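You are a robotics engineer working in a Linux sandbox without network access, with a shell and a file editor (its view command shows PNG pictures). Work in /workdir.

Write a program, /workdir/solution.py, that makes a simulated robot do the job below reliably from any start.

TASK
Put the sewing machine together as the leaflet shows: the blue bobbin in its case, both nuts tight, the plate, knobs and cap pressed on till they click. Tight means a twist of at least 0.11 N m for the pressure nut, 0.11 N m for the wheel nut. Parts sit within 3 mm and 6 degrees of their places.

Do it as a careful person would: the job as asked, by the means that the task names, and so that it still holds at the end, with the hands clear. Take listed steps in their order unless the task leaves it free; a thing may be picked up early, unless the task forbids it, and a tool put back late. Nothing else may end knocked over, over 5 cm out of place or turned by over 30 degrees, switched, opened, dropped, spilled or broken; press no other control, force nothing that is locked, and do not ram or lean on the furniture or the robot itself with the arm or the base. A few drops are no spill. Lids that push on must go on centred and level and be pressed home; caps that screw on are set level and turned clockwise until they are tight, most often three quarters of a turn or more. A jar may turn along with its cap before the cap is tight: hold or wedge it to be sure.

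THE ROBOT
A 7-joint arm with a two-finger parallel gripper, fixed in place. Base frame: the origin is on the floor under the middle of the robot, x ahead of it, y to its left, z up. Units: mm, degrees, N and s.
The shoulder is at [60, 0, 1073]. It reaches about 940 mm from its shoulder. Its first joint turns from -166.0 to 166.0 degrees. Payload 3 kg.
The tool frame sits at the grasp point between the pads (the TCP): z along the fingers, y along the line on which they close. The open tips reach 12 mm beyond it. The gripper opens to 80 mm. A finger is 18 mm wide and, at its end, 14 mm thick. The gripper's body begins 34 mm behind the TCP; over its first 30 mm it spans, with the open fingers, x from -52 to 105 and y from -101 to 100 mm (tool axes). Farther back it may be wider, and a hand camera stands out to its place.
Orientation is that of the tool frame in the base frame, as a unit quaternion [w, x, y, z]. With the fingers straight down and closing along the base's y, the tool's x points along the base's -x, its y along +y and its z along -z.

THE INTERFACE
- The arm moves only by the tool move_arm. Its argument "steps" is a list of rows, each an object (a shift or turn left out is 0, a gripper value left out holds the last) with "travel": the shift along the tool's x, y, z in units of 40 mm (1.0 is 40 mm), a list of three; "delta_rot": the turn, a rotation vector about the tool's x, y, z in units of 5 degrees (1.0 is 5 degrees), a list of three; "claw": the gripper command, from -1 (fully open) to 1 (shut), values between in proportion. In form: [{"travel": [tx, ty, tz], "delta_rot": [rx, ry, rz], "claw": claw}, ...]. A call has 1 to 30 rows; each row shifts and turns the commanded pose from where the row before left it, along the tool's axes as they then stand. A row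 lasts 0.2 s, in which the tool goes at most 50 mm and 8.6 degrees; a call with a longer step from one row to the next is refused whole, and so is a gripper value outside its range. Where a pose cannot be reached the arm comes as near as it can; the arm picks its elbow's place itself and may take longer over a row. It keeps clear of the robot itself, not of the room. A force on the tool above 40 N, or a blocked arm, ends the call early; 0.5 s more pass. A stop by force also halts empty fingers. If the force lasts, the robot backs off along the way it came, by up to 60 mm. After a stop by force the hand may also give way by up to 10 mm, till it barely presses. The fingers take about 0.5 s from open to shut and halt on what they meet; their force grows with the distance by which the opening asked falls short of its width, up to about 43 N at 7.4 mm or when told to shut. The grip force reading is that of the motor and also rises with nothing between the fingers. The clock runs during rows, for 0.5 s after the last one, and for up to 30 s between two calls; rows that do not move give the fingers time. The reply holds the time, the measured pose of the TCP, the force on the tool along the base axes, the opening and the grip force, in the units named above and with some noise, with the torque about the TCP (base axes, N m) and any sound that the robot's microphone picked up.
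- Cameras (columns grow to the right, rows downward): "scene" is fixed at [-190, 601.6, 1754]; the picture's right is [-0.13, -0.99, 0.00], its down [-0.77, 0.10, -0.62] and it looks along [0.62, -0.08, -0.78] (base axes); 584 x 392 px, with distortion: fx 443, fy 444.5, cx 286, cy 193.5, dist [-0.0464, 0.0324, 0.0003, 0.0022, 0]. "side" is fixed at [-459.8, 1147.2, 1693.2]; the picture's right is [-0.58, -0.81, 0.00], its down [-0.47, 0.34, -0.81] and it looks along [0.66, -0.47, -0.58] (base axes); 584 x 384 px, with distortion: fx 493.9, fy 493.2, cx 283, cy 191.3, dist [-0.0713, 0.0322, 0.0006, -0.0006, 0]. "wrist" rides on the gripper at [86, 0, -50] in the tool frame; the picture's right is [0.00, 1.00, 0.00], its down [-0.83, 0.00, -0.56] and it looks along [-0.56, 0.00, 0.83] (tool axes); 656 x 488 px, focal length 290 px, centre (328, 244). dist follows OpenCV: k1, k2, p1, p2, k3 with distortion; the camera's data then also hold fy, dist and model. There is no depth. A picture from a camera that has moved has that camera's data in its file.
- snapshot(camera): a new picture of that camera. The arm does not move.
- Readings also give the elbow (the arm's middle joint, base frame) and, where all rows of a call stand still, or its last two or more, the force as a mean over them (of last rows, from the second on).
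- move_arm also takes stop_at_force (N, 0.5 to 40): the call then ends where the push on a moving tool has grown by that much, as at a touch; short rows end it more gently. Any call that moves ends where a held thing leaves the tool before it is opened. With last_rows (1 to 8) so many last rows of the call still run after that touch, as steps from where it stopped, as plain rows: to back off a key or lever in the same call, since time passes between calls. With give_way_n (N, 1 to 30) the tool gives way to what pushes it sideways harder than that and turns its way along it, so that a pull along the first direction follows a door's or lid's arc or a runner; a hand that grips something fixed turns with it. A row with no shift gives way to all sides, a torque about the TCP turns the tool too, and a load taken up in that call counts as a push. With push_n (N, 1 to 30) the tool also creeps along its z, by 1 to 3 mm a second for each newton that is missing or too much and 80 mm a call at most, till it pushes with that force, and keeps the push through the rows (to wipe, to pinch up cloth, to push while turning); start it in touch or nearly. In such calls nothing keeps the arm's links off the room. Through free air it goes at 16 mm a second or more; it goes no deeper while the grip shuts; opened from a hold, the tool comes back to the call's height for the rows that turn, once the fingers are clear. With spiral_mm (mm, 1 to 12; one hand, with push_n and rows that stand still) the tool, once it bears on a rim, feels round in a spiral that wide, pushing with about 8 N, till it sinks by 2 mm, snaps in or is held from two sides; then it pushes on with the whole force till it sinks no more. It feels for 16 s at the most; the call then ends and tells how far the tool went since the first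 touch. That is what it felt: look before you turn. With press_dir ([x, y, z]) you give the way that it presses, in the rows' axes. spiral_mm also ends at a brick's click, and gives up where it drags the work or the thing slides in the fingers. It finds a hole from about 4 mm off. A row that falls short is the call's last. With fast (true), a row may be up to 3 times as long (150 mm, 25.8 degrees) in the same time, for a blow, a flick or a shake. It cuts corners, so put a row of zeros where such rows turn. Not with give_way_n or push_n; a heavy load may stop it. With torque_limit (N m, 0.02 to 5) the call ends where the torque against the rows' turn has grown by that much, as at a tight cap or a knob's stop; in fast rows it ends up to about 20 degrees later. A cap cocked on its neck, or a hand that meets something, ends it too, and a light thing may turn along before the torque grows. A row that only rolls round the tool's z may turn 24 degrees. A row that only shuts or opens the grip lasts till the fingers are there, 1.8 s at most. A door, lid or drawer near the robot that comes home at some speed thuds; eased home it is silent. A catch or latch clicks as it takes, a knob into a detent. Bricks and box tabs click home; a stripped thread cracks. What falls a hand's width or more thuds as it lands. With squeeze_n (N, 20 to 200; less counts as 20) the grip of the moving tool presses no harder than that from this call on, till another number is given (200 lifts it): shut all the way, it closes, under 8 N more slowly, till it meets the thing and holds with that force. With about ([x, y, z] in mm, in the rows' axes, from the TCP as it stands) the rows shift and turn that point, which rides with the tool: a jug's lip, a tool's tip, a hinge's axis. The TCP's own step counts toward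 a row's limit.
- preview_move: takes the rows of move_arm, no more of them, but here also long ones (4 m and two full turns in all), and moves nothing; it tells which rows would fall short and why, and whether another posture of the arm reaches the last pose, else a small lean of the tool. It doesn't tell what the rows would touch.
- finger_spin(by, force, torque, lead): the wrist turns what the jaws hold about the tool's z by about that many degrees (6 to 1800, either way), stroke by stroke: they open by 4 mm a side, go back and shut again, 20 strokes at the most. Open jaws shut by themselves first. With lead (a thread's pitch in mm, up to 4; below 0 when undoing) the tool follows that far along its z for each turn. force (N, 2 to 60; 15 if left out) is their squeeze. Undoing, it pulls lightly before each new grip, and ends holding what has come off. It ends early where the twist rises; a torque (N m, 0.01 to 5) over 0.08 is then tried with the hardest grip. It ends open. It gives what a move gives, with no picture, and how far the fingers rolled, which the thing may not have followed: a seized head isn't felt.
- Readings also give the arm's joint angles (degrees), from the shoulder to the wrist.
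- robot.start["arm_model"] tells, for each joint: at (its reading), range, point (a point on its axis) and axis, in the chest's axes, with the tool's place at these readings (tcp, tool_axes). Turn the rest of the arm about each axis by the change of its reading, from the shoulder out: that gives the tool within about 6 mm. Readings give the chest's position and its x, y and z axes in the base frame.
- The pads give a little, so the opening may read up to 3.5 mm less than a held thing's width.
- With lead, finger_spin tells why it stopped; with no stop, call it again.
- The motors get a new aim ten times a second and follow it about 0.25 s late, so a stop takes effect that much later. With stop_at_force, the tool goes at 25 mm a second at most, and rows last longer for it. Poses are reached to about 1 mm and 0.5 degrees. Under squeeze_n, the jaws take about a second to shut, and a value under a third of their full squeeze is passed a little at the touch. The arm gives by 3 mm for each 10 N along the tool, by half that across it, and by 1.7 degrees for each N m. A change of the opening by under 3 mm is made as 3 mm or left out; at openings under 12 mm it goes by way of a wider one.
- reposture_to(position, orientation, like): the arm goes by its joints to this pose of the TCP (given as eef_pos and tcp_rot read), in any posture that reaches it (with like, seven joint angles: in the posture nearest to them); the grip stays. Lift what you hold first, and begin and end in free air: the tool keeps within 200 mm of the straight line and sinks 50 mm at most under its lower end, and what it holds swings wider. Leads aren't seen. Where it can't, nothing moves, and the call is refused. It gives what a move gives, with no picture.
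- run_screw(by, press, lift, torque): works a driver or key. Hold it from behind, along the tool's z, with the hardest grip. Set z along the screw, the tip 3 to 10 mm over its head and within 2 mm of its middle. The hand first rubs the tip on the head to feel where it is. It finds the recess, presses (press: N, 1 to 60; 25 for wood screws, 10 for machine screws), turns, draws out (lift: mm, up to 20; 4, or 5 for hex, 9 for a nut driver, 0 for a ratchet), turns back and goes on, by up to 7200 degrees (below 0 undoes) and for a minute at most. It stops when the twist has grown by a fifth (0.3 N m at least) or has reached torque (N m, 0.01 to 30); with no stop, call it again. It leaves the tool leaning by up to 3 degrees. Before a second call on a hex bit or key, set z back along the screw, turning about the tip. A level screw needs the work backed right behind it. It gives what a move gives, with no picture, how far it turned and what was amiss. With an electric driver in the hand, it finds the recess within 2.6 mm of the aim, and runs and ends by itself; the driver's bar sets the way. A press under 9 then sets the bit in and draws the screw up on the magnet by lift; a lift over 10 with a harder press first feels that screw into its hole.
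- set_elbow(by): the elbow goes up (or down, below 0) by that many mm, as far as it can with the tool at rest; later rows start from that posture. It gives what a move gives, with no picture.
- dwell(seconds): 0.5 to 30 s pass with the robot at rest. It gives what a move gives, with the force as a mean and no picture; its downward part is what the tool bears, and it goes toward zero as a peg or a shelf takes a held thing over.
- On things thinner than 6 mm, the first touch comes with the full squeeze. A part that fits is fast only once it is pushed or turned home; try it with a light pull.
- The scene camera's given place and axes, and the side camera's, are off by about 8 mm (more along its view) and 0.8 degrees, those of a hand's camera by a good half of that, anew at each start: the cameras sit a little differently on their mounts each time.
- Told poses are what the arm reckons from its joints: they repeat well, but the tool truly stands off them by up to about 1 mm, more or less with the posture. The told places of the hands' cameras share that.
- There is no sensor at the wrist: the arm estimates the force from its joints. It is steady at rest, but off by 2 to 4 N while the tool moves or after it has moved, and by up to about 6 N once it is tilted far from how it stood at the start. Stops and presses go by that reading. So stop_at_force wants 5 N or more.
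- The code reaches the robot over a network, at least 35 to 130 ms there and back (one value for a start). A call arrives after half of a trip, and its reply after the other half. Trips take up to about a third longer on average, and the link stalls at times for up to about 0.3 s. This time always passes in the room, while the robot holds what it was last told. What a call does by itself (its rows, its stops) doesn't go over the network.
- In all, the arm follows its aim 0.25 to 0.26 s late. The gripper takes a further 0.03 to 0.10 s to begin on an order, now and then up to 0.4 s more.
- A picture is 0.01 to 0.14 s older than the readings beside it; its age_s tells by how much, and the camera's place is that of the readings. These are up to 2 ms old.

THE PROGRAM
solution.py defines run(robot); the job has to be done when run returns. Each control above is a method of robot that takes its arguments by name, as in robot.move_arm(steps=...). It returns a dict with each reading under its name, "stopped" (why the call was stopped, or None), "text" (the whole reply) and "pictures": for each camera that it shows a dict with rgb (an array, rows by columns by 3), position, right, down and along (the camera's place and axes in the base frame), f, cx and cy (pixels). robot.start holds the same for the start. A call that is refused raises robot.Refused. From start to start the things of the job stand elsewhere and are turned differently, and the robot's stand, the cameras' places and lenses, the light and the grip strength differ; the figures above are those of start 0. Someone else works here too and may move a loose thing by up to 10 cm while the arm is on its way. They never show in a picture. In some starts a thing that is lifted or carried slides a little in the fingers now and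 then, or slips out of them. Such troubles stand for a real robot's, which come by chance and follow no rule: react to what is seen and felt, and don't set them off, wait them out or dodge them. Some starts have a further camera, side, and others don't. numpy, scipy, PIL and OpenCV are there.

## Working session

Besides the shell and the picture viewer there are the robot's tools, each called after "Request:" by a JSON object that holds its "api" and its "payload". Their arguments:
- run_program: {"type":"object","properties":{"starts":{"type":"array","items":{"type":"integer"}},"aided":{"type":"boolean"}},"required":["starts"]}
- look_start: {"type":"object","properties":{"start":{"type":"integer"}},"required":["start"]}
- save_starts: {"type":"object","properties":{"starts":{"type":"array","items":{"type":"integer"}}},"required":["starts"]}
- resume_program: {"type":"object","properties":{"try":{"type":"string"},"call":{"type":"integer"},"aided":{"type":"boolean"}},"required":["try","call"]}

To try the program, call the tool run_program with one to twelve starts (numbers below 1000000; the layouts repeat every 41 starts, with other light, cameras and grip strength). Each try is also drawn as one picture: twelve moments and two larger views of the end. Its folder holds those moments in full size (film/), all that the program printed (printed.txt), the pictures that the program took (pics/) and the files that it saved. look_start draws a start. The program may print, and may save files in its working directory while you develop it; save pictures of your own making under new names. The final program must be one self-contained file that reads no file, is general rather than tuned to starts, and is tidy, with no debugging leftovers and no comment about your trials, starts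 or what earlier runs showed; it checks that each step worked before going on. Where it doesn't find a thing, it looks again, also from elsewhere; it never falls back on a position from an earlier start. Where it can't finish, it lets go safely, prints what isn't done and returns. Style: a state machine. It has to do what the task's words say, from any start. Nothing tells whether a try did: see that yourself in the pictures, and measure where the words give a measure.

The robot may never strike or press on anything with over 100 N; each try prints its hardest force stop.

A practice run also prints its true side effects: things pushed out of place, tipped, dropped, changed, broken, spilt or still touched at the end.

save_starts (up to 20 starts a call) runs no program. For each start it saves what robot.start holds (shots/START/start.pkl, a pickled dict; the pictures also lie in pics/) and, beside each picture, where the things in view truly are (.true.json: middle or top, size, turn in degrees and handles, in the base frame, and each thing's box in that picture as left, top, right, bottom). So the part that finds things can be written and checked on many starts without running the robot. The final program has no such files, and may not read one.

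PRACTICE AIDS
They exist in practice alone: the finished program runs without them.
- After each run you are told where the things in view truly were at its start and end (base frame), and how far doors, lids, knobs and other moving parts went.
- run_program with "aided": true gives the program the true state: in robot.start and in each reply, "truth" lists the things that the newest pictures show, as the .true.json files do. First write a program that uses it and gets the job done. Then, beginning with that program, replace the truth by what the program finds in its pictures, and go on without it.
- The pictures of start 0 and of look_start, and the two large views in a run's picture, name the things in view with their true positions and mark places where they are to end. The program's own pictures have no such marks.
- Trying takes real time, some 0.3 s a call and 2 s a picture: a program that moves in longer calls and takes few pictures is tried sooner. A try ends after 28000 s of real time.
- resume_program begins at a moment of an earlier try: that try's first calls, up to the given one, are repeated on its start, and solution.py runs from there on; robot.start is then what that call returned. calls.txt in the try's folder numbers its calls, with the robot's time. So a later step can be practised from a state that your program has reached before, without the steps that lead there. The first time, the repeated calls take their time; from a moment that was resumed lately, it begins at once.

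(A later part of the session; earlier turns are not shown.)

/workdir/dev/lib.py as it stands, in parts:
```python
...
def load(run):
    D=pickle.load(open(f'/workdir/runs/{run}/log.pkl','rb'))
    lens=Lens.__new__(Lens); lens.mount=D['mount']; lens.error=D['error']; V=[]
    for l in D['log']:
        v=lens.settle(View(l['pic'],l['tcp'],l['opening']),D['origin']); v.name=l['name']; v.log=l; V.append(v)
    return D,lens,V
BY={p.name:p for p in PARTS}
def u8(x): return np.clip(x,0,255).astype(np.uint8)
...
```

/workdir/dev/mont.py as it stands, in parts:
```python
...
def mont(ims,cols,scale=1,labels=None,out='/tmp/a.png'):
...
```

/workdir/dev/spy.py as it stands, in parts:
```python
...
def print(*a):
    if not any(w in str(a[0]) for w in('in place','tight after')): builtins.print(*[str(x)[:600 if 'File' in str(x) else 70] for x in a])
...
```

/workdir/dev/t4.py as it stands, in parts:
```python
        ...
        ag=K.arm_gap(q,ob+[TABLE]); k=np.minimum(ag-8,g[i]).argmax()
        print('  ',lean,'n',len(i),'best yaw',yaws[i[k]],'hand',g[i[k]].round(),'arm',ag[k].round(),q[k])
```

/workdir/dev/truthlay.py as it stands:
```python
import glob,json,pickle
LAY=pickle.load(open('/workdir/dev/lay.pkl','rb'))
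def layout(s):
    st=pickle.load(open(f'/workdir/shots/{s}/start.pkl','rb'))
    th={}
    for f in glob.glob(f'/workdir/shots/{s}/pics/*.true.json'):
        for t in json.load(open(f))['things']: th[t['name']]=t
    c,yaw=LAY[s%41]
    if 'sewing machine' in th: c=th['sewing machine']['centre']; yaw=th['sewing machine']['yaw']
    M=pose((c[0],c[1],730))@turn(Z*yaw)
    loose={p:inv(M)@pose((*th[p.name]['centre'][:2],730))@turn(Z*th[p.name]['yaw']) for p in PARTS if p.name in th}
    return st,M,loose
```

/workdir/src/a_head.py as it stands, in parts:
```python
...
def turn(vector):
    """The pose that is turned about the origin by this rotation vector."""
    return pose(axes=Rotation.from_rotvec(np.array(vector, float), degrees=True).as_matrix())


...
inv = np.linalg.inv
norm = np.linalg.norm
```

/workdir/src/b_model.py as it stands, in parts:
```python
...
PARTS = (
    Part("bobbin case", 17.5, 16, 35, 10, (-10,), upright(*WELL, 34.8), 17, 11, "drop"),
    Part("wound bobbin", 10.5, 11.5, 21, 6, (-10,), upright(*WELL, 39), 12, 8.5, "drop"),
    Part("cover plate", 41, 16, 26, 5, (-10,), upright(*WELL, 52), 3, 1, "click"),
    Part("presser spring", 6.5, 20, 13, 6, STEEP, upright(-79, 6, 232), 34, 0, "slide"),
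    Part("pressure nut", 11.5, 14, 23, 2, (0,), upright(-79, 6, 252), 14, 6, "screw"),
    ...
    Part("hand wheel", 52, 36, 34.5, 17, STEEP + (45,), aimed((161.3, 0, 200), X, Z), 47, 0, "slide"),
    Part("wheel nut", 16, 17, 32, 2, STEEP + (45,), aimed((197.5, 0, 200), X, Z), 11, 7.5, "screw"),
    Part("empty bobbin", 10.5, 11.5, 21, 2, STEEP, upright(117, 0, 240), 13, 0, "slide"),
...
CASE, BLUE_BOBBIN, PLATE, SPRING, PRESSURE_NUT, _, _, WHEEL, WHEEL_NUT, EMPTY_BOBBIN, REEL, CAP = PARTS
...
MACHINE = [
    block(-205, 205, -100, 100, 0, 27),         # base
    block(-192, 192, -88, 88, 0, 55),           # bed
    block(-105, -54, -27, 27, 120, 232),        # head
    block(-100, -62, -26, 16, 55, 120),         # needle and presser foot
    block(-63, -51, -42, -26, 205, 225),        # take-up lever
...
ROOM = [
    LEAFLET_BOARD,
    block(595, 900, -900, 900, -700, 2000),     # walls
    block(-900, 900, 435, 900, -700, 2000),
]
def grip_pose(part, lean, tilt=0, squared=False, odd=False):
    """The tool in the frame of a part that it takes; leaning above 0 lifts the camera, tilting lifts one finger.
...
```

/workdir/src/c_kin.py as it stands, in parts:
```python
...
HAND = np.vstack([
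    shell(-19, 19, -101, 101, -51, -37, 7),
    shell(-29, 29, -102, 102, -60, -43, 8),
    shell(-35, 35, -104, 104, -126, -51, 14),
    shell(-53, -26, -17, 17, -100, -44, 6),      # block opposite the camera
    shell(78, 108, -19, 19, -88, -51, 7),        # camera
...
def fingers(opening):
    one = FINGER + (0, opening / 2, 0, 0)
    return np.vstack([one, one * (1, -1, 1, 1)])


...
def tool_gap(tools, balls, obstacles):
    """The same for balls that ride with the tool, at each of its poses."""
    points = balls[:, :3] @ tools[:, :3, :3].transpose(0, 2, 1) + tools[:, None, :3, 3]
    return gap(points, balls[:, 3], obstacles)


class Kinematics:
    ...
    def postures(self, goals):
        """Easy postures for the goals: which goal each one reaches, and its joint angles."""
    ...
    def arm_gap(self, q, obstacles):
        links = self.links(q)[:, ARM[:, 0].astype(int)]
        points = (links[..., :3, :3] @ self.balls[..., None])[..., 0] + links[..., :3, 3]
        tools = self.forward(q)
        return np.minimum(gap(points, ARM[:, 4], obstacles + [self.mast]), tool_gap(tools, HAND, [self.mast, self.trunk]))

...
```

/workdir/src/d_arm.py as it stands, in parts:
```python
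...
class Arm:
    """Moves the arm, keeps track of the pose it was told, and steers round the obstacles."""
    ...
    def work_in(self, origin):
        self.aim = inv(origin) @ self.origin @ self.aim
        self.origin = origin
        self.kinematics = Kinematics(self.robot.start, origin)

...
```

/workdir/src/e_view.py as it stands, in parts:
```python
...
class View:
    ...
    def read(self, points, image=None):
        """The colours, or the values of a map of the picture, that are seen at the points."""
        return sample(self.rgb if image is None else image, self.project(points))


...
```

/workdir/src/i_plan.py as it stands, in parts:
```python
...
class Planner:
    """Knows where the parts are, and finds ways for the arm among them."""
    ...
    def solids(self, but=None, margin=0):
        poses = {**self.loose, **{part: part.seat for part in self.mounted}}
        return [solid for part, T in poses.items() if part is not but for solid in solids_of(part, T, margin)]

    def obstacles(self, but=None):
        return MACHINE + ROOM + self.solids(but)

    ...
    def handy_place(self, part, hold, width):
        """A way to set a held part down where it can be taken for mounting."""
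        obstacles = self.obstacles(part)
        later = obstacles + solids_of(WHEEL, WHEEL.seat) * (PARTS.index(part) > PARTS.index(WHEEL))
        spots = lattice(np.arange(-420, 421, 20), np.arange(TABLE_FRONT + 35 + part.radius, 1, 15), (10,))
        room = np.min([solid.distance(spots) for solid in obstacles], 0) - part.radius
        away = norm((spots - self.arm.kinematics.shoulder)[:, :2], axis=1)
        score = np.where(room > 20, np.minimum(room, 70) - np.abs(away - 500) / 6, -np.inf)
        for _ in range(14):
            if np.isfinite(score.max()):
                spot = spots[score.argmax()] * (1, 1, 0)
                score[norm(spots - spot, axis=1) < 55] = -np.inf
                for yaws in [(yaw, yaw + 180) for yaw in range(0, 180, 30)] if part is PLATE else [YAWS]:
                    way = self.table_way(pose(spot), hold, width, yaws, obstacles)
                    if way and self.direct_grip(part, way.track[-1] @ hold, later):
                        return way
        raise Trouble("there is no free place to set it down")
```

View /tmp/a.png

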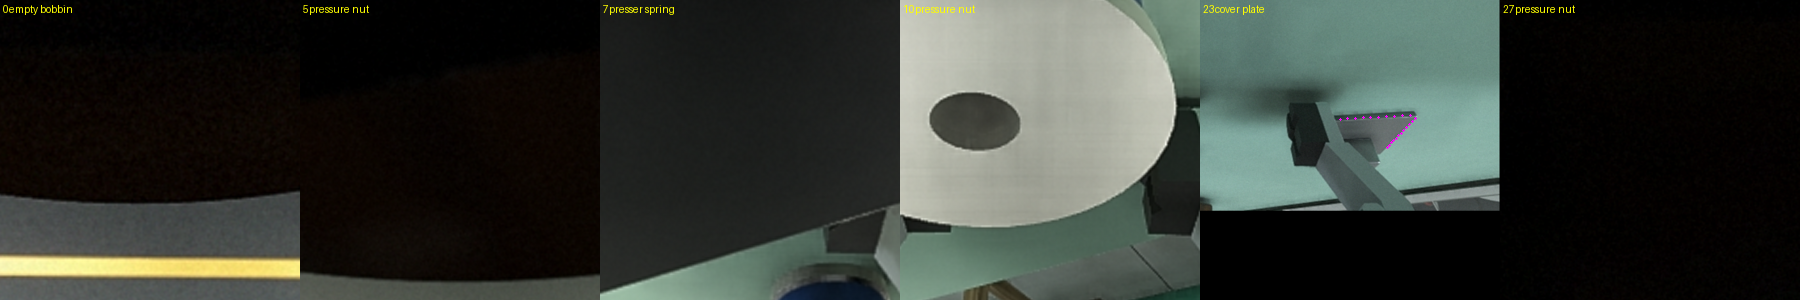

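```bash
cd /workdir; cat > /tmp/x.py <<'E'
exec(open('/workdir/dev/lib.py').read())
import glob
for r in sorted(glob.glob('runs/02[02]_*')):
    D=pickle.load(open(r+'/log.pkl','rb'))
    g=[t[6]['gripper_force'] for t in D['trace'] if t[1]=='lift']
    S=[(t[2][0],t[6]['fingers rolled'],t[6]['strokes'],'T' if t[6]['stopped'] else '') for t in D['trace'] if t[3]=='finger_spin']
    W=[t[6]['ft_force'][2] for t in D['trace'] if t[1] in('lift','bring') and t[2]=='hand wheel']
    print(r[5:],'g',np.median(g),' '.join(f'{a}{b:.0f}/{c}{d}' for a,b,c,d in S),'wheel Fz',np.round(np.mean(W),1) if W else '')
D,lens,V=load('022_start10')
print(set(str(t[6]['stopped']) for t in D['trace'] if t[3]=='finger_spin'))
ims=[];lab=[]
for r in('9','23','40'):
    D,lens,V=load('022_start'+r)
    for v in V:
        if v.name=='insert hand wheel': ims.append(u8(v.rgb)); lab.append(r+' '+str(v.log['call']))
mont(ims,3,0.9,lab)
E
python3 /tmp/x.py
```

```text
020_start12 g 30.95 p540/4 p540/4 p540/4 p540/4 p18/2T p22/2T p0/2T w540/5 w540/5 w540/5 w513/6T w2/2T wheel Fz -6.2
020_start24 g 42.0 p540/4 p540/4 p540/4 p540/4 p22/2T p28/2T p2/2T w540/5 w540/5 w540/5 w504/6T w2/2T wheel Fz -6.8
020_start29 g 25.0 p540/5 p540/5 p540/5 p540/5 p11/2T w540/4 w540/4 w540/4 w491/5T w2/2T wheel Fz -5.7
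020_start3 g 31.7  wheel Fz 
022_start0 g 42.95 p540/4 p540/4 p540/4 p540/4 p12/2T p2/2T wheel Fz -5.3
022_start10 g 33.0 p540/4 p540/4 p540/4 p540/4 p12/2T p18/2T p22/2T p22/2T p22/2T p264/4T p264/4T p292/4T wheel Fz 
022_start23 g 27.1 p540/4 p540/4 p540/4 p540/4 p11/2T w540/4 w540/4 w540/4 w491/5T w1/2T wheel Fz -6.3
022_start27 g 34.150000000000006  wheel Fz 
022_start40 g 35.1 p540/4 p540/4 p540/4 p540/4 p2/2T wheel Fz -6.3
022_start5 g 33.05  wheel Fz 
022_start7 g 27.85  wheel Fz 
022_start9 g 28.95 p540/4 p540/4 p540/4 p540/4 p2/2T wheel Fz -4.0
{'the twist at the wrist rose to the torque asked for', 'None'}
```

View /tmp/a.png

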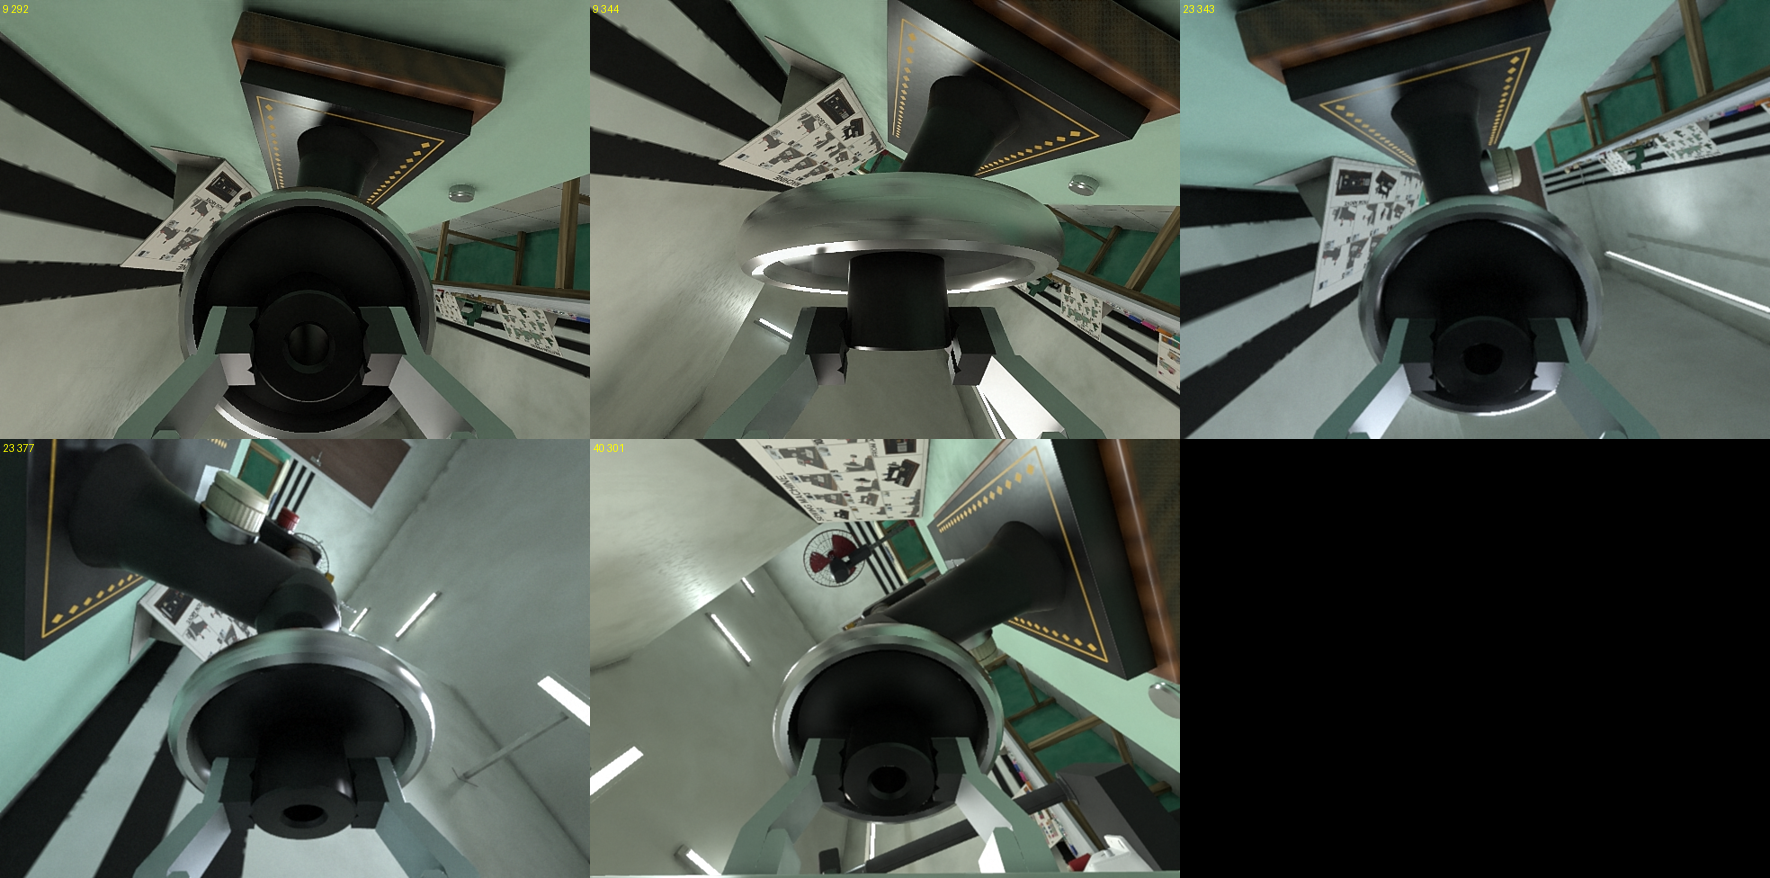

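```bash
cd /workdir; cat dev/truthlay.py; cat > /tmp/x.py <<'E'
exec(open('/workdir/dev/lib.py').read())
class R:
    def __init__(s,st): s.start=st
for s,n in((3,'wound bobbin'),(17,'wound bobbin'),(4,'wheel nut')):
    st,M,loose=layout(s); A=Arm(R(st)); A.work_in(M); P=Planner(A); p=BY[n]; T=loose[p]
    P.loose={q:U for q,U in loose.items() if PARTS.index(q)>=PARTS.index(p) or q is WHEEL}; P.mounted=[q for q in PARTS if q not in P.loose]
    print(s,n,T[:3,3],'shoulder',A.kinematics.shoulder,'dist',norm((T[:3,3]-A.kinematics.shoulder)[:2]).round(),[(q.name,U[:2,3].round()) for q,U in P.loose.items() if 0<norm(U[:3,3]-T[:3,3])<130])
    for lean,tilt in((0,0),(15,0),(30,0),(45,0),(52,0),(-15,0),(-30,0),(30,8),(30,-8),(45,8),(45,-8)):
        hold=inv(grip_pose(p,lean,tilt,odd=True)); yaws=np.arange(0,360,5)
        tools=np.array([T@turn(Z*y)@inv(hold) for y in yaws])
        idx,q=A.kinematics.postures(tools); reach=np.unique(idx)
        B=np.vstack([HAND,fingers(p.width+10)])
        g={k:tool_gap(tools,B,o) for k,o in(('mach',MACHINE),('leaf',ROOM),('parts',P.solids(p)))}
        tot=np.min(list(g.values()),0)
        if len(reach):
            ag=A.kinematics.arm_gap(q,P.obstacles(p)); sc=np.minimum(tot[idx],ag-9); b=sc.argmax(); i=idx[b]
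            print('  ',lean,tilt,'reach',len(reach),'best yaw',yaws[i],{k:round(float(v[i])) for k,v in g.items()},'arm',ag[b].round(),q[b].round())
E
python3 /tmp/x.py
```

```text
import glob,json,pickle
LAY=pickle.load(open('/workdir/dev/lay.pkl','rb'))
def layout(s):
    st=pickle.load(open(f'/workdir/shots/{s}/start.pkl','rb'))
    th={}
    for f in glob.glob(f'/workdir/shots/{s}/pics/*.true.json'):
        for t in json.load(open(f))['things']: th[t['name']]=t
    c,yaw=LAY[s%41]
    if 'sewing machine' in th: c=th['sewing machine']['centre']; yaw=th['sewing machine']['yaw']
    M=pose((c[0],c[1],730))@turn(Z*yaw)
    loose={p:inv(M)@pose((*th[p.name]['centre'][:2],730))@turn(Z*th[p.name]['yaw']) for p in PARTS if p.name in th}
    return st,M,loose
3 wound bobbin [-256.55   42.94    0.  ] shoulder [ 197.55 -682.56  342.9 ] dist 856.0 [('pressure nut', array([-243.,  -30.]))]
   30 0 reach 15 best yaw 145 {'mach': -8, 'leaf': 60, 'parts': -8} arm 48.0 [  87.   84.  -19.   38.   -6.   38. -127.]
   45 0 reach 21 best yaw 135 {'mach': -14, 'leaf': 60, 'parts': -3} arm 24.0 [ 86.  84. -11.  39. -44.  39. -92.]
   52 0 reach 22 best yaw 130 {'mach': -13, 'leaf': 60, 'parts': 2} arm 17.0 [ 87.  90. -15.  29. -46.  47. -85.]
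   -30 0 reach 17 best yaw 0 {'mach': -8, 'leaf': 60, 'parts': 16} arm 25.0 [ 73.  77.   7.  52. -17.  21.  13.]
   30 8 reach 17 best yaw 125 {'mach': -13, 'leaf': 60, 'parts': -6} arm 55.0 [  85.   88.  -14.   28.  -15.   45. -102.]
   30 -8 reach 18 best yaw 155 {'mach': 0, 'leaf': 60, 'parts': 8} arm 53.0 [  85.   84.  -14.   36.  -15.   40. -135.]
   45 8 reach 21 best yaw 125 {'mach': -14, 'leaf': 60, 'parts': 2} arm 30.0 [ 86.  84. -12.  37. -43.  42. -80.]
   45 -8 reach 21 best yaw 140 {'mach': -8, 'leaf': 60, 'parts': 1} arm 31.0 [  86.   85.  -11.   35.  -43.   43. -102.]
17 wound bobbin [-242.     91.02    0.  ] shoulder [  97.34 -682.63  343.3 ] dist 845.0 [('presser spring', array([-287.,   15.])), ('empty bobbin', array([-241.,    5.]))]
   30 0 reach 21 best yaw 0 {'mach': -8, 'leaf': 51, 'parts': 20} arm 9.0 [  62.   75.   10.   56.  -37.   23. -142.]
   45 0 reach 24 best yaw 315 {'mach': -8, 'leaf': 34, 'parts': 1} arm 33.0 [ 81.  90. -21.  28. -28.  51. -90.]
   52 0 reach 24 best yaw 315 {'mach': -8, 'leaf': 35, 'parts': -4} arm 22.0 [ 82.  90. -20.  30. -40.  51. -82.]
   -30 0 reach 21 best yaw 145 {'mach': -8, 'leaf': 39, 'parts': 5} arm 51.0 [ 78.  83. -15.  38. -15.  43.  68.]
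   30 8 reach 20 best yaw 310 {'mach': -8, 'leaf': 36, 'parts': 8} arm 55.0 [ 79.  83. -17.  39. -14.  44. -95.]
   30 -8 reach 22 best yaw 335 {'mach': -1, 'leaf': 42, 'parts': 17} arm 56.0 [  78.   85.  -16.   34.  -16.   47. -124.]
   45 8 reach 24 best yaw 310 {'mach': -8, 'leaf': 40, 'parts': 3} arm 35.0 [ 81.  83. -17.  40. -36.  45. -76.]
   45 -8 reach 24 best yaw 325 {'mach': -8, 'leaf': 40, 'parts': 3} arm 35.0 [ 81.  84. -16.  38. -38.  46. -98.]
4 wheel nut [177.93 149.5    0.  ] shoulder [ -52.74 -632.69  343.2 ] dist 815.0 []
   15 0 reach 27 best yaw 355 {'mach': -7, 'leaf': 60, 'parts': 60} arm -37.0 [ 24.  85.   5.  28.  11.  62. 106.]
   30 0 reach 29 best yaw 220 {'mach': -8, 'leaf': 60, 'parts': 60} arm -40.0 [ 42.  81. -19.  40. -13.  54. -92.]
   45 0 reach 29 best yaw 0 {'mach': -14, 'leaf': 60, 'parts': 60} arm -20.0 [12. 84. 21. 39. 29. 57. 79.]
   52 0 reach 29 best yaw 0 {'mach': -14, 'leaf': 60, 'parts': 60} arm -15.0 [ 24.  87. -15.  32.  74.  69.  70.]
   -15 0 reach 27 best yaw 175 {'mach': -7, 'leaf': 60, 'parts': 60} arm -34.0 [ 22.  86.  14.  28.   0.  61. -72.]
   -30 0 reach 29 best yaw 40 {'mach': -8, 'leaf': 60, 'parts': 60} arm -40.0 [ 40.  81. -15.  40. -18.  55.  89.]
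   30 8 reach 29 best yaw 205 {'mach': -14, 'leaf': 60, 'parts': 60} arm -40.0 [ 42.  82. -20.  39. -13.  56. -75.]
   30 -8 reach 30 best yaw 230 {'mach': 0, 'leaf': 60, 'parts': 60} arm -40.0 [  37.   85.   -8.   30.  -25.   62. -103.]
   45 8 reach 30 best yaw 350 {'mach': -9, 'leaf': 60, 'parts': 60} arm -26.0 [12. 80. 20. 45. 32. 53. 90.]
   45 -8 reach 30 best yaw 10 {'mach': -14, 'leaf': 60, 'parts': 60} arm -17.0 [16. 87. 13. 31. 37. 63. 67.]
```

```bash
cd /workdir; wc -l src/*; cat src/a_head.py src/b_model.py
```

```text
   73 src/a_head.py
  124 src/b_model.py
  164 src/c_kin.py
  137 src/d_arm.py
  109 src/e_view.py
  135 src/f_machine.py
   83 src/g_outline.py
  108 src/h_finder.py
  130 src/i_plan.py
  400 src/j_job.py
 1463 total
"""Put the sewing machine together in the order of its leaflet.

Lengths are in mm, angles in degrees, poses are 4 x 4 matrices. Once the machine is found,
all poses are in its frame: the origin lies on the table under the middle of its base,
x points to the hand wheel's end, y to the back and z up.
"""
import re
from collections import Counter
from dataclasses import dataclass
from functools import cached_property, lru_cache

import cv2
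import numpy as np
from scipy.optimize import least_squares, linear_sum_assignment
from scipy.spatial.transform import Rotation

X, Y, Z = np.eye(3)


class Trouble(Exception):
    """A step did not go as it should."""


# ---------------------------------------------------------------- geometry

def unit(v):
    v = np.asarray(v, float)
    return v / np.linalg.norm(v, axis=-1, keepdims=True)


def pose(position=(0, 0, 0), axes=np.eye(3)):
    T = np.eye(4)
    T[:3, :3], T[:3, 3] = axes, position
    return T


def turn(vector):
    """The pose that is turned about the origin by this rotation vector."""
    return pose(axes=Rotation.from_rotvec(np.array(vector, float), degrees=True).as_matrix())


def turn_of(T):
    return Rotation.from_matrix(T[..., :3, :3]).as_rotvec(degrees=True)


def square(axes):
    u, _, vt = np.linalg.svd(axes)
    return u @ vt


def aimed(position, z, x):
    """The pose at a position with its z along z and its x as near to x as can be."""
    z = unit(z)
    x = unit(np.asarray(x, float) - z * np.dot(x, z))
    return pose(position, np.column_stack([x, np.cross(z, x), z]))


def carry(T, points):
    return np.asarray(points, float) @ T[:3, :3].T + T[:3, 3]


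def between(A, B, share):
    step = turn(turn_of(inv(A) @ B) * share)
    return pose(A[:3, 3] + (B[:3, 3] - A[:3, 3]) * share, (A @ step)[:3, :3])


def lattice(*spans):
    return np.stack(np.meshgrid(*spans, indexing="ij"), -1).reshape(-1, len(spans)).astype(float)


inv = np.linalg.inv
norm = np.linalg.norm


# ---------------------------------------------------------------- the machine and its parts

@dataclass(frozen=True, eq=False)
class Part:
    """A part's frame lies in the middle of the side that goes on first; its z points away."""
    name: str
    radius: float
    height: float
    width: float        # where the fingers take it
    tips: float         # height of the finger tips over its foot
    leans: tuple        # of the hand against its axis, the best first
    seat: np.ndarray    # where it belongs
    entry: float        # how far over its seat it first meets the machine
    rest: float         # how far over its seat a light push leaves it
    fixing: str


def upright(x, y, z):
    return pose((x, y, z))


WELL = (-154.0, -12.0)
STEEP = (0, 15, 30, 40)
PARTS = (
    Part("bobbin case", 17.5, 16, 35, 10, (-10,), upright(*WELL, 34.8), 17, 11, "drop"),
    Part("wound bobbin", 10.5, 11.5, 21, 6, (-10,), upright(*WELL, 39), 12, 8.5, "drop"),
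    Part("cover plate", 41, 16, 26, 5, (-10,), upright(*WELL, 52), 3, 1, "click"),
    Part("presser spring", 6.5, 20, 13, 6, STEEP, upright(-79, 6, 232), 34, 0, "slide"),
    Part("pressure nut", 11.5, 14, 23, 2, (0,), upright(-79, 6, 252), 14, 6, "screw"),
    Part("stitch knob", 19, 22, 38, 5, STEEP, aimed((114, -35.8, 125), -Y, Z), 14, 2, "click"),
    Part("tension knob", 14, 20, 28, 5, STEEP, aimed((-77, -27.5, 165), -Y, Z), 14, 2, "click"),
    Part("hand wheel", 52, 36, 34.5, 17, STEEP + (45,), aimed((161.3, 0, 200), X, Z), 47, 0, "slide"),
    Part("wheel nut", 16, 17, 32, 2, STEEP + (45,), aimed((197.5, 0, 200), X, Z), 11, 7.5, "screw"),
    Part("empty bobbin", 10.5, 11.5, 21, 2, STEEP, upright(117, 0, 240), 13, 0, "slide"),
    Part("thread reel", 15.5, 44, 31, 24, STEEP, upright(24, 0, 227.7), 56.3, 0, "slide"),
    Part("reel cap", 13, 15, 26, 2, STEEP, upright(24, 0, 271.7), 12.3, 2, "click"),
)
CASE, BLUE_BOBBIN, PLATE, SPRING, PRESSURE_NUT, _, _, WHEEL, WHEEL_NUT, EMPTY_BOBBIN, REEL, CAP = PARTS
HANDLE_THICKNESS = 9.0
PITCHES = {PRESSURE_NUT: 1.0, WHEEL_NUT: 1.25}


class Solid:
    """An obstacle: a box with these half sizes about its frame, widened by `rim` all round its z."""

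    def __init__(self, frame, half, rim=0.0):
        self.middle = frame[:3, 3].astype(np.float32)
        self.axes = frame[:3, :3].astype(np.float32)
        self.half = np.array(half, np.float32)
        self.rim = np.float32(rim)
        self.reach = np.abs(self.axes) @ (self.half + (rim, rim, 0))

    def distance(self, points):
        out = np.maximum(np.abs((points - self.middle) @ self.axes) - self.half, 0)
        return np.hypot(np.maximum(np.hypot(out[..., 0], out[..., 1]) - self.rim, 0), out[..., 2])

    def hides(self, eye, points):
        """Whether its box stands between the eye and each of the points."""
        start, rays = (eye - self.middle) @ self.axes, (points - eye) @ self.axes + 1e-9
        half = self.half + (self.rim, self.rim, 0)
        one, other = (-half - start) / rays, (half - start) / rays
        enter, leave = np.minimum(one, other).max(-1), np.maximum(one, other).min(-1)
        return (enter < leave) & (enter < 1) & (leave > 0)


def block(x0, x1, y0, y1, z0, z1):
    low, high = np.array([x0, y0, z0]), np.array([x1, y1, z1])
    return Solid(pose((low + high) / 2), (high - low) / 2)


def rod(start, end, radius):
    along = np.subtract(end, start)
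    return Solid(aimed(np.add(start, end) / 2, along, (0.6, 0.7, 0.4)), (0, 0, norm(along) / 2), radius)


def solids_of(part, T, margin=0):
    """The obstacles that a part is at this pose."""
    if part is PLATE:
        shapes = [((30, 28, 1.5), 0), ((4.5, 13, 8), 0)]
    elif part is WHEEL:
        shapes = [((0, 0, 8), 52), ((0, 0, 18), 17)]
    else:
        shapes = [((0, 0, part.height / 2), part.radius)]
    return [Solid(T @ pose(Z * half[2]), half + Z * margin, rim + margin) for half, rim in shapes]


TABLE_FRONT = -265.0
TABLE = block(-600, 600, TABLE_FRONT - 10, 440, -60, 0)
MACHINE = [
    block(-205, 205, -100, 100, 0, 27),         # base
    block(-192, 192, -88, 88, 0, 55),           # bed
    block(-105, -54, -27, 27, 120, 232),        # head
    block(-100, -62, -26, 16, 55, 120),         # needle and presser foot
    block(-63, -51, -42, -26, 205, 225),        # take-up lever
    rod((-54, 0, 200), (50, 0, 200), 30),       # arm
    rod((50, 0, 200), (162, 0, 200), 37),
    rod((117, 0, 55), (117, 0, 200), 38),       # column
    rod((117, 0, 55), (117, 0, 80), 50),
    rod((162, 0, 200), (208, 0, 200), 6),       # shaft
    rod((-77, -27, 165), (-77, -42, 165), 4),   # knob spindles
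    rod((114, -35, 125), (114, -50, 125), 4),
    rod((-79, 6, 230), (-79, 6, 266), 3),       # presser post, reel pin, winder
    rod((24, 0, 228), (24, 0, 284), 3),
    rod((117, 0, 235), (117, 0, 253), 3),
]
LEAFLET = pose((-315, 264, 0)) @ turn(Z * 10)
LEAFLET_BOARD = Solid(LEAFLET @ pose((0, -120, 0)) @ turn(X * -30) @ pose((0, 70, 155)), (257, 70, 175))
ROOM = [
    LEAFLET_BOARD,
    block(595, 900, -900, 900, -700, 2000),     # walls
    block(-900, 900, 435, 900, -700, 2000),
]


def grip_pose(part, lean, tilt=0, squared=False, odd=False):
    """The tool in the frame of a part that it takes; leaning above 0 lifts the camera, tilting lifts one finger.

    Shutting the fingers takes the tilt out: the part is then `squared` to the pads.
    """
    s, c = np.sin(np.radians(lean)), np.cos(np.radians(lean))
    tips = max(2 if odd and part.height < 20 else part.tips, 1.5 + (part.width / 2 + 19) * np.sin(np.radians(abs(tilt))))
    pads = pose(Z * (tips + 8 * c + 9 * abs(s))) @ turn(X * (0 if squared else tilt))
    return pads @ aimed((0, 0, 0), (s, 0, -c), (c, 0, s)) @ pose(Z * -4)
```

```bash
cd /workdir; cat src/c_kin.py src/d_arm.py
```

```text
# ---------------------------------------------------------------- kinematics and clearance

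def shell(x0, x1, y0, y1, z0, z1, radius):
    """Balls (x, y, z, radius) that line the inside of a box."""
    spans = [np.linspace(a + radius, b - radius, int(np.ceil((b - a - 2 * radius) / (2.2 * radius))) + 1)
             for a, b in ((x0, x1), (y0, y1), (z0, z1))]
    points = lattice(*spans)
    outer = ((points == points.min(0)) | (points == points.max(0))).any(1)
    return np.column_stack([points[outer], np.full(outer.sum(), radius)])


HAND = np.vstack([
    shell(-19, 19, -101, 101, -51, -37, 7),
    shell(-29, 29, -102, 102, -60, -43, 8),
    shell(-35, 35, -104, 104, -126, -51, 14),
    shell(-53, -26, -17, 17, -100, -44, 6),      # block opposite the camera
    shell(78, 108, -19, 19, -88, -51, 7),        # camera
    shell(28, 88, -16, 16, -112, -72, 14),       # its bracket
])
FINGER = np.vstack([shell(-9, 9, 0, 14, -8, 12, 3), shell(-10, 10, 0, 20, -22, -6, 4), shell(-10, 10, 0, 26, -36, -20, 5)])
# Link, middle (from the shoulder, with all joints at zero) and radius.
ARM = np.array([
    (3, 0, 0, 100, 60), (3, 0, 0, 170, 60), (3, 0, 0, 240, 60),
    (3, 82.5, -55, 316, 60), (3, 82.5, 0, 316, 60), (3, 82.5, 55, 316, 60),
    (5, 0, 0, 390, 60), (5, 0, 0, 440, 60), (5, 0, 0, 490, 60), (5, 0, 25, 540, 52),
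    (5, 0, 60, 580, 45), (5, 0, 80, 620, 40), (5, 0, 85, 660, 42), (5, 0, 70, 700, 58),
    (6, 0, 0, 700, 56), (6, -45, 0, 700, 52), (6, -88, 0, 680, 52), (6, -88, 0, 730, 50),
    (7, -88, 0, 772, 50), (7, -88, 0, 790, 47),
])


def fingers(opening):
    one = FINGER + (0, opening / 2, 0, 0)
    return np.vstack([one, one * (1, -1, 1, 1)])


def gap(points, radii, obstacles):
    """The least distance from each set of balls (sets x balls x 3) to the obstacles, up to 60 mm."""
    points = points.astype(np.float32)
    low, high = points.min(1) - radii.max() - 60, points.max(1) + radii.max() + 60
    least = np.full(len(points), 60.0)
    for solid in obstacles:
        near = ((low < solid.middle + solid.reach) & (high > solid.middle - solid.reach)).all(1)
        if near.any():
            least[near] = np.minimum(least[near], (solid.distance(points[near]) - radii).min(1))
    return least


def tool_gap(tools, balls, obstacles):
    """The same for balls that ride with the tool, at each of its poses."""
    points = balls[:, :3] @ tools[:, :3, :3].transpose(0, 2, 1) + tools[:, None, :3, 3]
    return gap(points, balls[:, 3], obstacles)


class Kinematics:
    """The arm model, for many postures at once, in the frame that `origin` gives in the base."""

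    def __init__(self, start, origin):
        model = start["arm_model"]
        chest = inv(origin) @ pose(start["chest position"], square(np.array(start["chest axes"]).T))
        self.low, self.high = np.array(model["range"]).T
        self.points = carry(chest, model["point"])
        self.axes = unit(model["axis"]) @ chest[:3, :3].T
        at_zero = self.links(-np.array([model["at"]]))[0]
        self.tool = at_zero[7] @ chest @ pose(model["tcp"], square(np.array(model["tool_axes"]).T))
        self.points = np.array([carry(T, p) for T, p in zip(at_zero, self.points)])
        self.axes = np.array([T[:3, :3] @ a for T, a in zip(at_zero, self.axes)])
        self.shoulder = self.points[0]
        self.ahead = chest[:3, :3]
        self.balls = ARM[:, 1:4] @ self.ahead.T + self.shoulder
        self.mast = rod(*carry(inv(origin), [(-160, 168, 700), (-160, 168, 1650)]), 30)
        self.trunk = rod(self.shoulder - Z * 1000, self.shoulder + Z * 60, 170)

    def links(self, q):
        """How far each link is displaced by these joint angles."""
        K = np.cross(np.eye(3), self.axes[:, None])
        angle = np.radians(q)[..., None, None]
        steps = np.zeros((len(q), 7, 4, 4))
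        steps[..., :3, :3] = np.eye(3) + np.sin(angle) * K + (1 - np.cos(angle)) * (K @ K)
        steps[..., :3, 3] = self.points - (steps[..., :3, :3] @ self.points[..., None])[..., 0]
        steps[..., 3, 3] = 1
        links = [np.tile(np.eye(4), (len(q), 1, 1))]
        for j in range(7):
            links.append(links[-1] @ steps[:, j])
        return np.stack(links, 1)

    def forward(self, q):
        return self.links(np.atleast_2d(q))[:, 7] @ self.tool

    def jacobian(self, q):
        links = self.links(q)
        tools = links[:, 7] @ self.tool
        axes = (links[:, :7, :3, :3] @ self.axes[..., None])[..., 0]
        points = (links[:, :7, :3, :3] @ self.points[..., None])[..., 0] + links[:, :7, :3, 3]
        columns = np.concatenate([np.cross(axes, tools[:, None, :3, 3] - points), 200 * axes], -1)
        return tools, columns.transpose(0, 2, 1)

    def strain(self, q):
        """How awkward a posture is: near the joints' ends, stretched, or with the elbow aside."""
        near = np.maximum(25 - np.minimum(q - self.low, self.high - q), 0) / 12
        stretched = np.maximum(55 - q[..., 3], 0) / 15
        return (near ** 2).sum(-1) + stretched ** 2 + (q[..., 2] / 70) ** 2 + (q[..., 4] / 160) ** 2

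    def solve(self, goals, q, rounds=20, relax=0):
        """Joint angles for the goals, from the seeds q; the first `relax` rounds also ease the posture."""
        q = np.array(q, float)
        low, high = self.low + 4, self.high - 4
        low[3] = 28
        for n in range(rounds + 1):
            tools, J = self.jacobian(q)
            twist = np.radians(turn_of(goals[:, :3, :3] @ tools[:, :3, :3].transpose(0, 2, 1)))
            miss = np.column_stack([goals[:, :3, 3] - tools[:, :3, 3], 200 * twist])
            size = norm(miss, axis=1)
            if n == rounds or (n >= relax and size.max() < 0.05):
                return q, size < 0.5
            miss *= np.minimum(1, 120 / (size + 1e-9))[:, None]
            ease = np.zeros_like(q)
            if n < relax:
                slope = self.strain(q[:, None] + np.eye(7)) - self.strain(q[:, None] - np.eye(7))
                ease = np.radians(np.clip(-120 * slope, -6, 6))
            free = np.ones_like(q)
            for _ in range(2):
                Jf = J * free[:, None]
                rest = miss[..., None] - Jf @ ease[..., None]
                Jt = Jf.transpose(0, 2, 1)
                step = np.degrees((Jt @ np.linalg.solve(Jf @ Jt + 60 * np.eye(6), rest))[..., 0] + ease * free)
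                free = free * ~(((q <= low) & (step < 0)) | ((q >= high) & (step > 0)))
            q = np.clip(q + step * free, low, high)

    def postures(self, goals):
        """Easy postures for the goals: which goal each one reaches, and its joint angles."""
        local = (goals[:, :3, 3] - 200 * goals[:, :3, 2] - self.shoulder) @ self.ahead
        bearing = np.degrees(np.arctan2(local[:, 1], local[:, 0]))
        seeds = np.array([(-0.7 * j3, 15, j3, 100, j5, 100, j7) for j3, j5 in ((0, 0), (35, -70), (-35, 70))
                          for j7 in (-150, -45, 60)], float)
        index = np.repeat(np.arange(len(goals)), len(seeds))
        q = np.tile(seeds, (len(goals), 1))
        q[:, 0] += bearing[index]
        q, reached = self.solve(goals[index], q, rounds=36, relax=24)
        index, q = index[reached], q[reached]
        _, distinct = np.unique(np.column_stack([index, np.round(q / 25)]), axis=0, return_index=True)
        return index[distinct], q[distinct]

    def arm_gap(self, q, obstacles):
        links = self.links(q)[:, ARM[:, 0].astype(int)]
        points = (links[..., :3, :3] @ self.balls[..., None])[..., 0] + links[..., :3, 3]
        tools = self.forward(q)
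        return np.minimum(gap(points, ARM[:, 4], obstacles + [self.mast]), tool_gap(tools, HAND, [self.mast, self.trunk]))

    def follow(self, tracks, obstacles):
        """For tracks of tool poses (tracks x poses): which can be gone through, from what posture, at what cost."""
        index, first = self.postures(tracks[:, -1])
        if not len(index):
            return index, first, np.zeros(0)
        q, cost, good = first, np.zeros(len(index)), np.ones(len(index), bool)
        for k in reversed(range(tracks.shape[1])):
            before = q
            q, reached = self.solve(tracks[index, k], q)
            room = self.arm_gap(q, obstacles)
            good &= reached & (room > 12) & (np.abs(q - before).max(1) < 45)
            cost = np.maximum(cost, self.strain(q) + (np.maximum(45 - room, 0) / 15) ** 2)
        return index[good], q[good], cost[good]


# ---------------------------------------------------------------- the arm

class Arm:
    """Moves the arm, keeps track of the pose it was told, and steers round the obstacles."""

    def __init__(self, robot):
        self.robot = robot
        self.reading = robot.start
        self.origin = np.eye(4)
        self.kinematics = Kinematics(robot.start, self.origin)
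        self.aim = self.tool
        self.load = np.zeros((0, 4))
        self.sounds = []
        self.dice = np.random.default_rng(0)

    def work_in(self, origin):
        self.aim = inv(origin) @ self.origin @ self.aim
        self.origin = origin
        self.kinematics = Kinematics(self.robot.start, origin)

    @property
    def tool(self):
        w, x, y, z = self.reading["tcp_rot"]
        return inv(self.origin) @ pose(self.reading["eef_pos"], Rotation.from_quat([x, y, z, w]).as_matrix())

    @property
    def joints(self):
        return np.array(self.reading["joint angles"])

    @property
    def opening(self):
        return self.reading["grip_width"]

    @property
    def force(self):
        return np.array(self.reading["ft_force"]) @ self.origin[:3, :3]

    @property
    def torque(self):
        return np.array(self.reading["ft_torque"]) @ self.origin[:3, :3]

    def note(self, reply):
        """Keep a reply's readings and sounds; tells why the call was stopped, if it was."""
        self.reading = reply
        self.sounds += re.findall(r"[a-z]+", str(reply.get("heard") or ""))
        return reply["stopped"]

    def send(self, rows, **options):
        return self.note(self.robot.move_arm(steps=rows, **options))

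    def glide(self, *goals, pace=20.0, swing=6.0, **options):
        """Go through the poses in straight lines, by `pace` mm a row; tells why it stopped, if it did."""
        stations = [self.aim]
        for goal in goals:
            start = stations[-1]
            whole = inv(start) @ goal
            count = int(np.ceil(max(norm(whole[:3, 3]) / pace, norm(turn_of(whole)) / swing, 1e-6)))
            stations += [between(start, goal, k / count) for k in range(1, count + 1)]
        for first in range(0, len(stations) - 1, 30):
            leg = np.array(stations[first:first + 31])
            steps = inv(leg[:-1]) @ leg[1:]
            rows = [{"travel": (step[:3, 3] / 40).tolist(), "delta_rot": (turn_of(step) / 5).tolist()} for step in steps]
            stopped = self.send(rows, **options)
            self.aim = self.nearest_on(leg) if stopped else leg[-1]
            if stopped:
                return stopped
        return None

    def nearest_on(self, stations):
        """A stopped call leaves the commanded pose on its line, as far along as the tool got."""
        line = np.array([between(a, b, share) for a, b in zip(stations, stations[1:]) for share in np.linspace(0, 1, 21)])
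        off = inv(line) @ self.tool
        distance = np.hypot(norm(off[:, :3, 3], axis=1), norm(turn_of(off), axis=1))
        return line[distance.argmin()] if distance.min() < 3 else self.tool

    def open_to(self, width):
        self.send([{"claw": float(np.clip(1 - width / 40, -1, 1))}])

    def shut(self, squeeze=200):
        self.send([{"claw": 1.0}, {}], squeeze_n=squeeze)

    def gaps(self, q, obstacles):
        """How much room the arm, the hand and its load have in each posture."""
        tools = self.kinematics.forward(q)
        balls = np.vstack([HAND, fingers(self.opening), self.load])
        return np.minimum(self.kinematics.arm_gap(q, obstacles), tool_gap(tools, balls, obstacles))

    def route(self, end, obstacles):
        """Postures that lead to `end` on straight lines in joint space, with room to spare."""
        start = self.joints
        ends = np.array([start, end])
        places, room = self.kinematics.forward(ends)[:, :3, 3], self.gaps(ends, obstacles)

        def clear(a, b):
            q = np.linspace(a, b, int(np.abs((b - a) * (1, 1, 1, 1, 0.5, 0.5, 0.3)).max() / 2.5) + 3)
            away = norm(self.kinematics.forward(q)[:, None, :3, 3] - places, axis=2)
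            wanted = np.minimum((np.minimum(room * 0.7, room - 1) + away * 0.15).min(1), 35)
            return all((self.gaps(q[k::4], obstacles) >= wanted[k::4]).all() for k in (2, 0, 1, 3) if k < len(q))

        if clear(start, end):
            return [end]
        lift = np.array([0, -1, 0, -0.3, 0, 0, 0])
        for spread in np.linspace(0, 30, 200):
            noise = self.dice.normal(0, spread, (2, 7)) * (0.6, 0.5, 0.5, 0.6, 1, 1, 1)
            share = self.dice.uniform(0, 0.35, 2)
            vias = [start + (end - start) * share[0], end + (start - end) * share[1]] + noise
            vias = np.clip(vias + lift * self.dice.uniform(5, 15 + spread, (2, 1)),
                           self.kinematics.low + 12, self.kinematics.high - 12)
            if clear(start, vias[0]) and clear(vias[1], end) and clear(*vias):
                return [*vias, end]
        raise Trouble("no free way for the arm")

    def travel(self, goal, q, obstacles):
        """Go to the pose `goal` in the posture q."""
        here = self.joints
        for corner in self.route(q, obstacles):
            count = int(np.ceil(np.abs((corner - here) / (40, 30, 40, 40, 60, 60, 150)).max() + 1e-6))
            for station in np.linspace(here, corner, count + 1)[1:]:
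                self.reposture(goal if np.allclose(station, q) else self.kinematics.forward(station)[0], station)
            here = corner

    def reposture(self, goal, q, splits=2):
        in_base = self.origin @ goal
        x, y, z, w = Rotation.from_matrix(in_base[:3, :3]).as_quat().tolist()
        try:
            stopped = self.note(self.robot.reposture_to(position=in_base[:3, 3].tolist(), orientation=[w, x, y, z],
                                                        like=q.tolist()))
        except self.robot.Refused:
            if not splits:
                raise
            halfway = (self.joints + q) / 2
            self.reposture(self.kinematics.forward(halfway)[0], halfway, splits - 1)
            return self.reposture(goal, q, splits - 1)
        self.aim = self.tool if stopped else goal
        if stopped:
            raise Trouble(f"the arm was stopped on its way: {stopped}")
```

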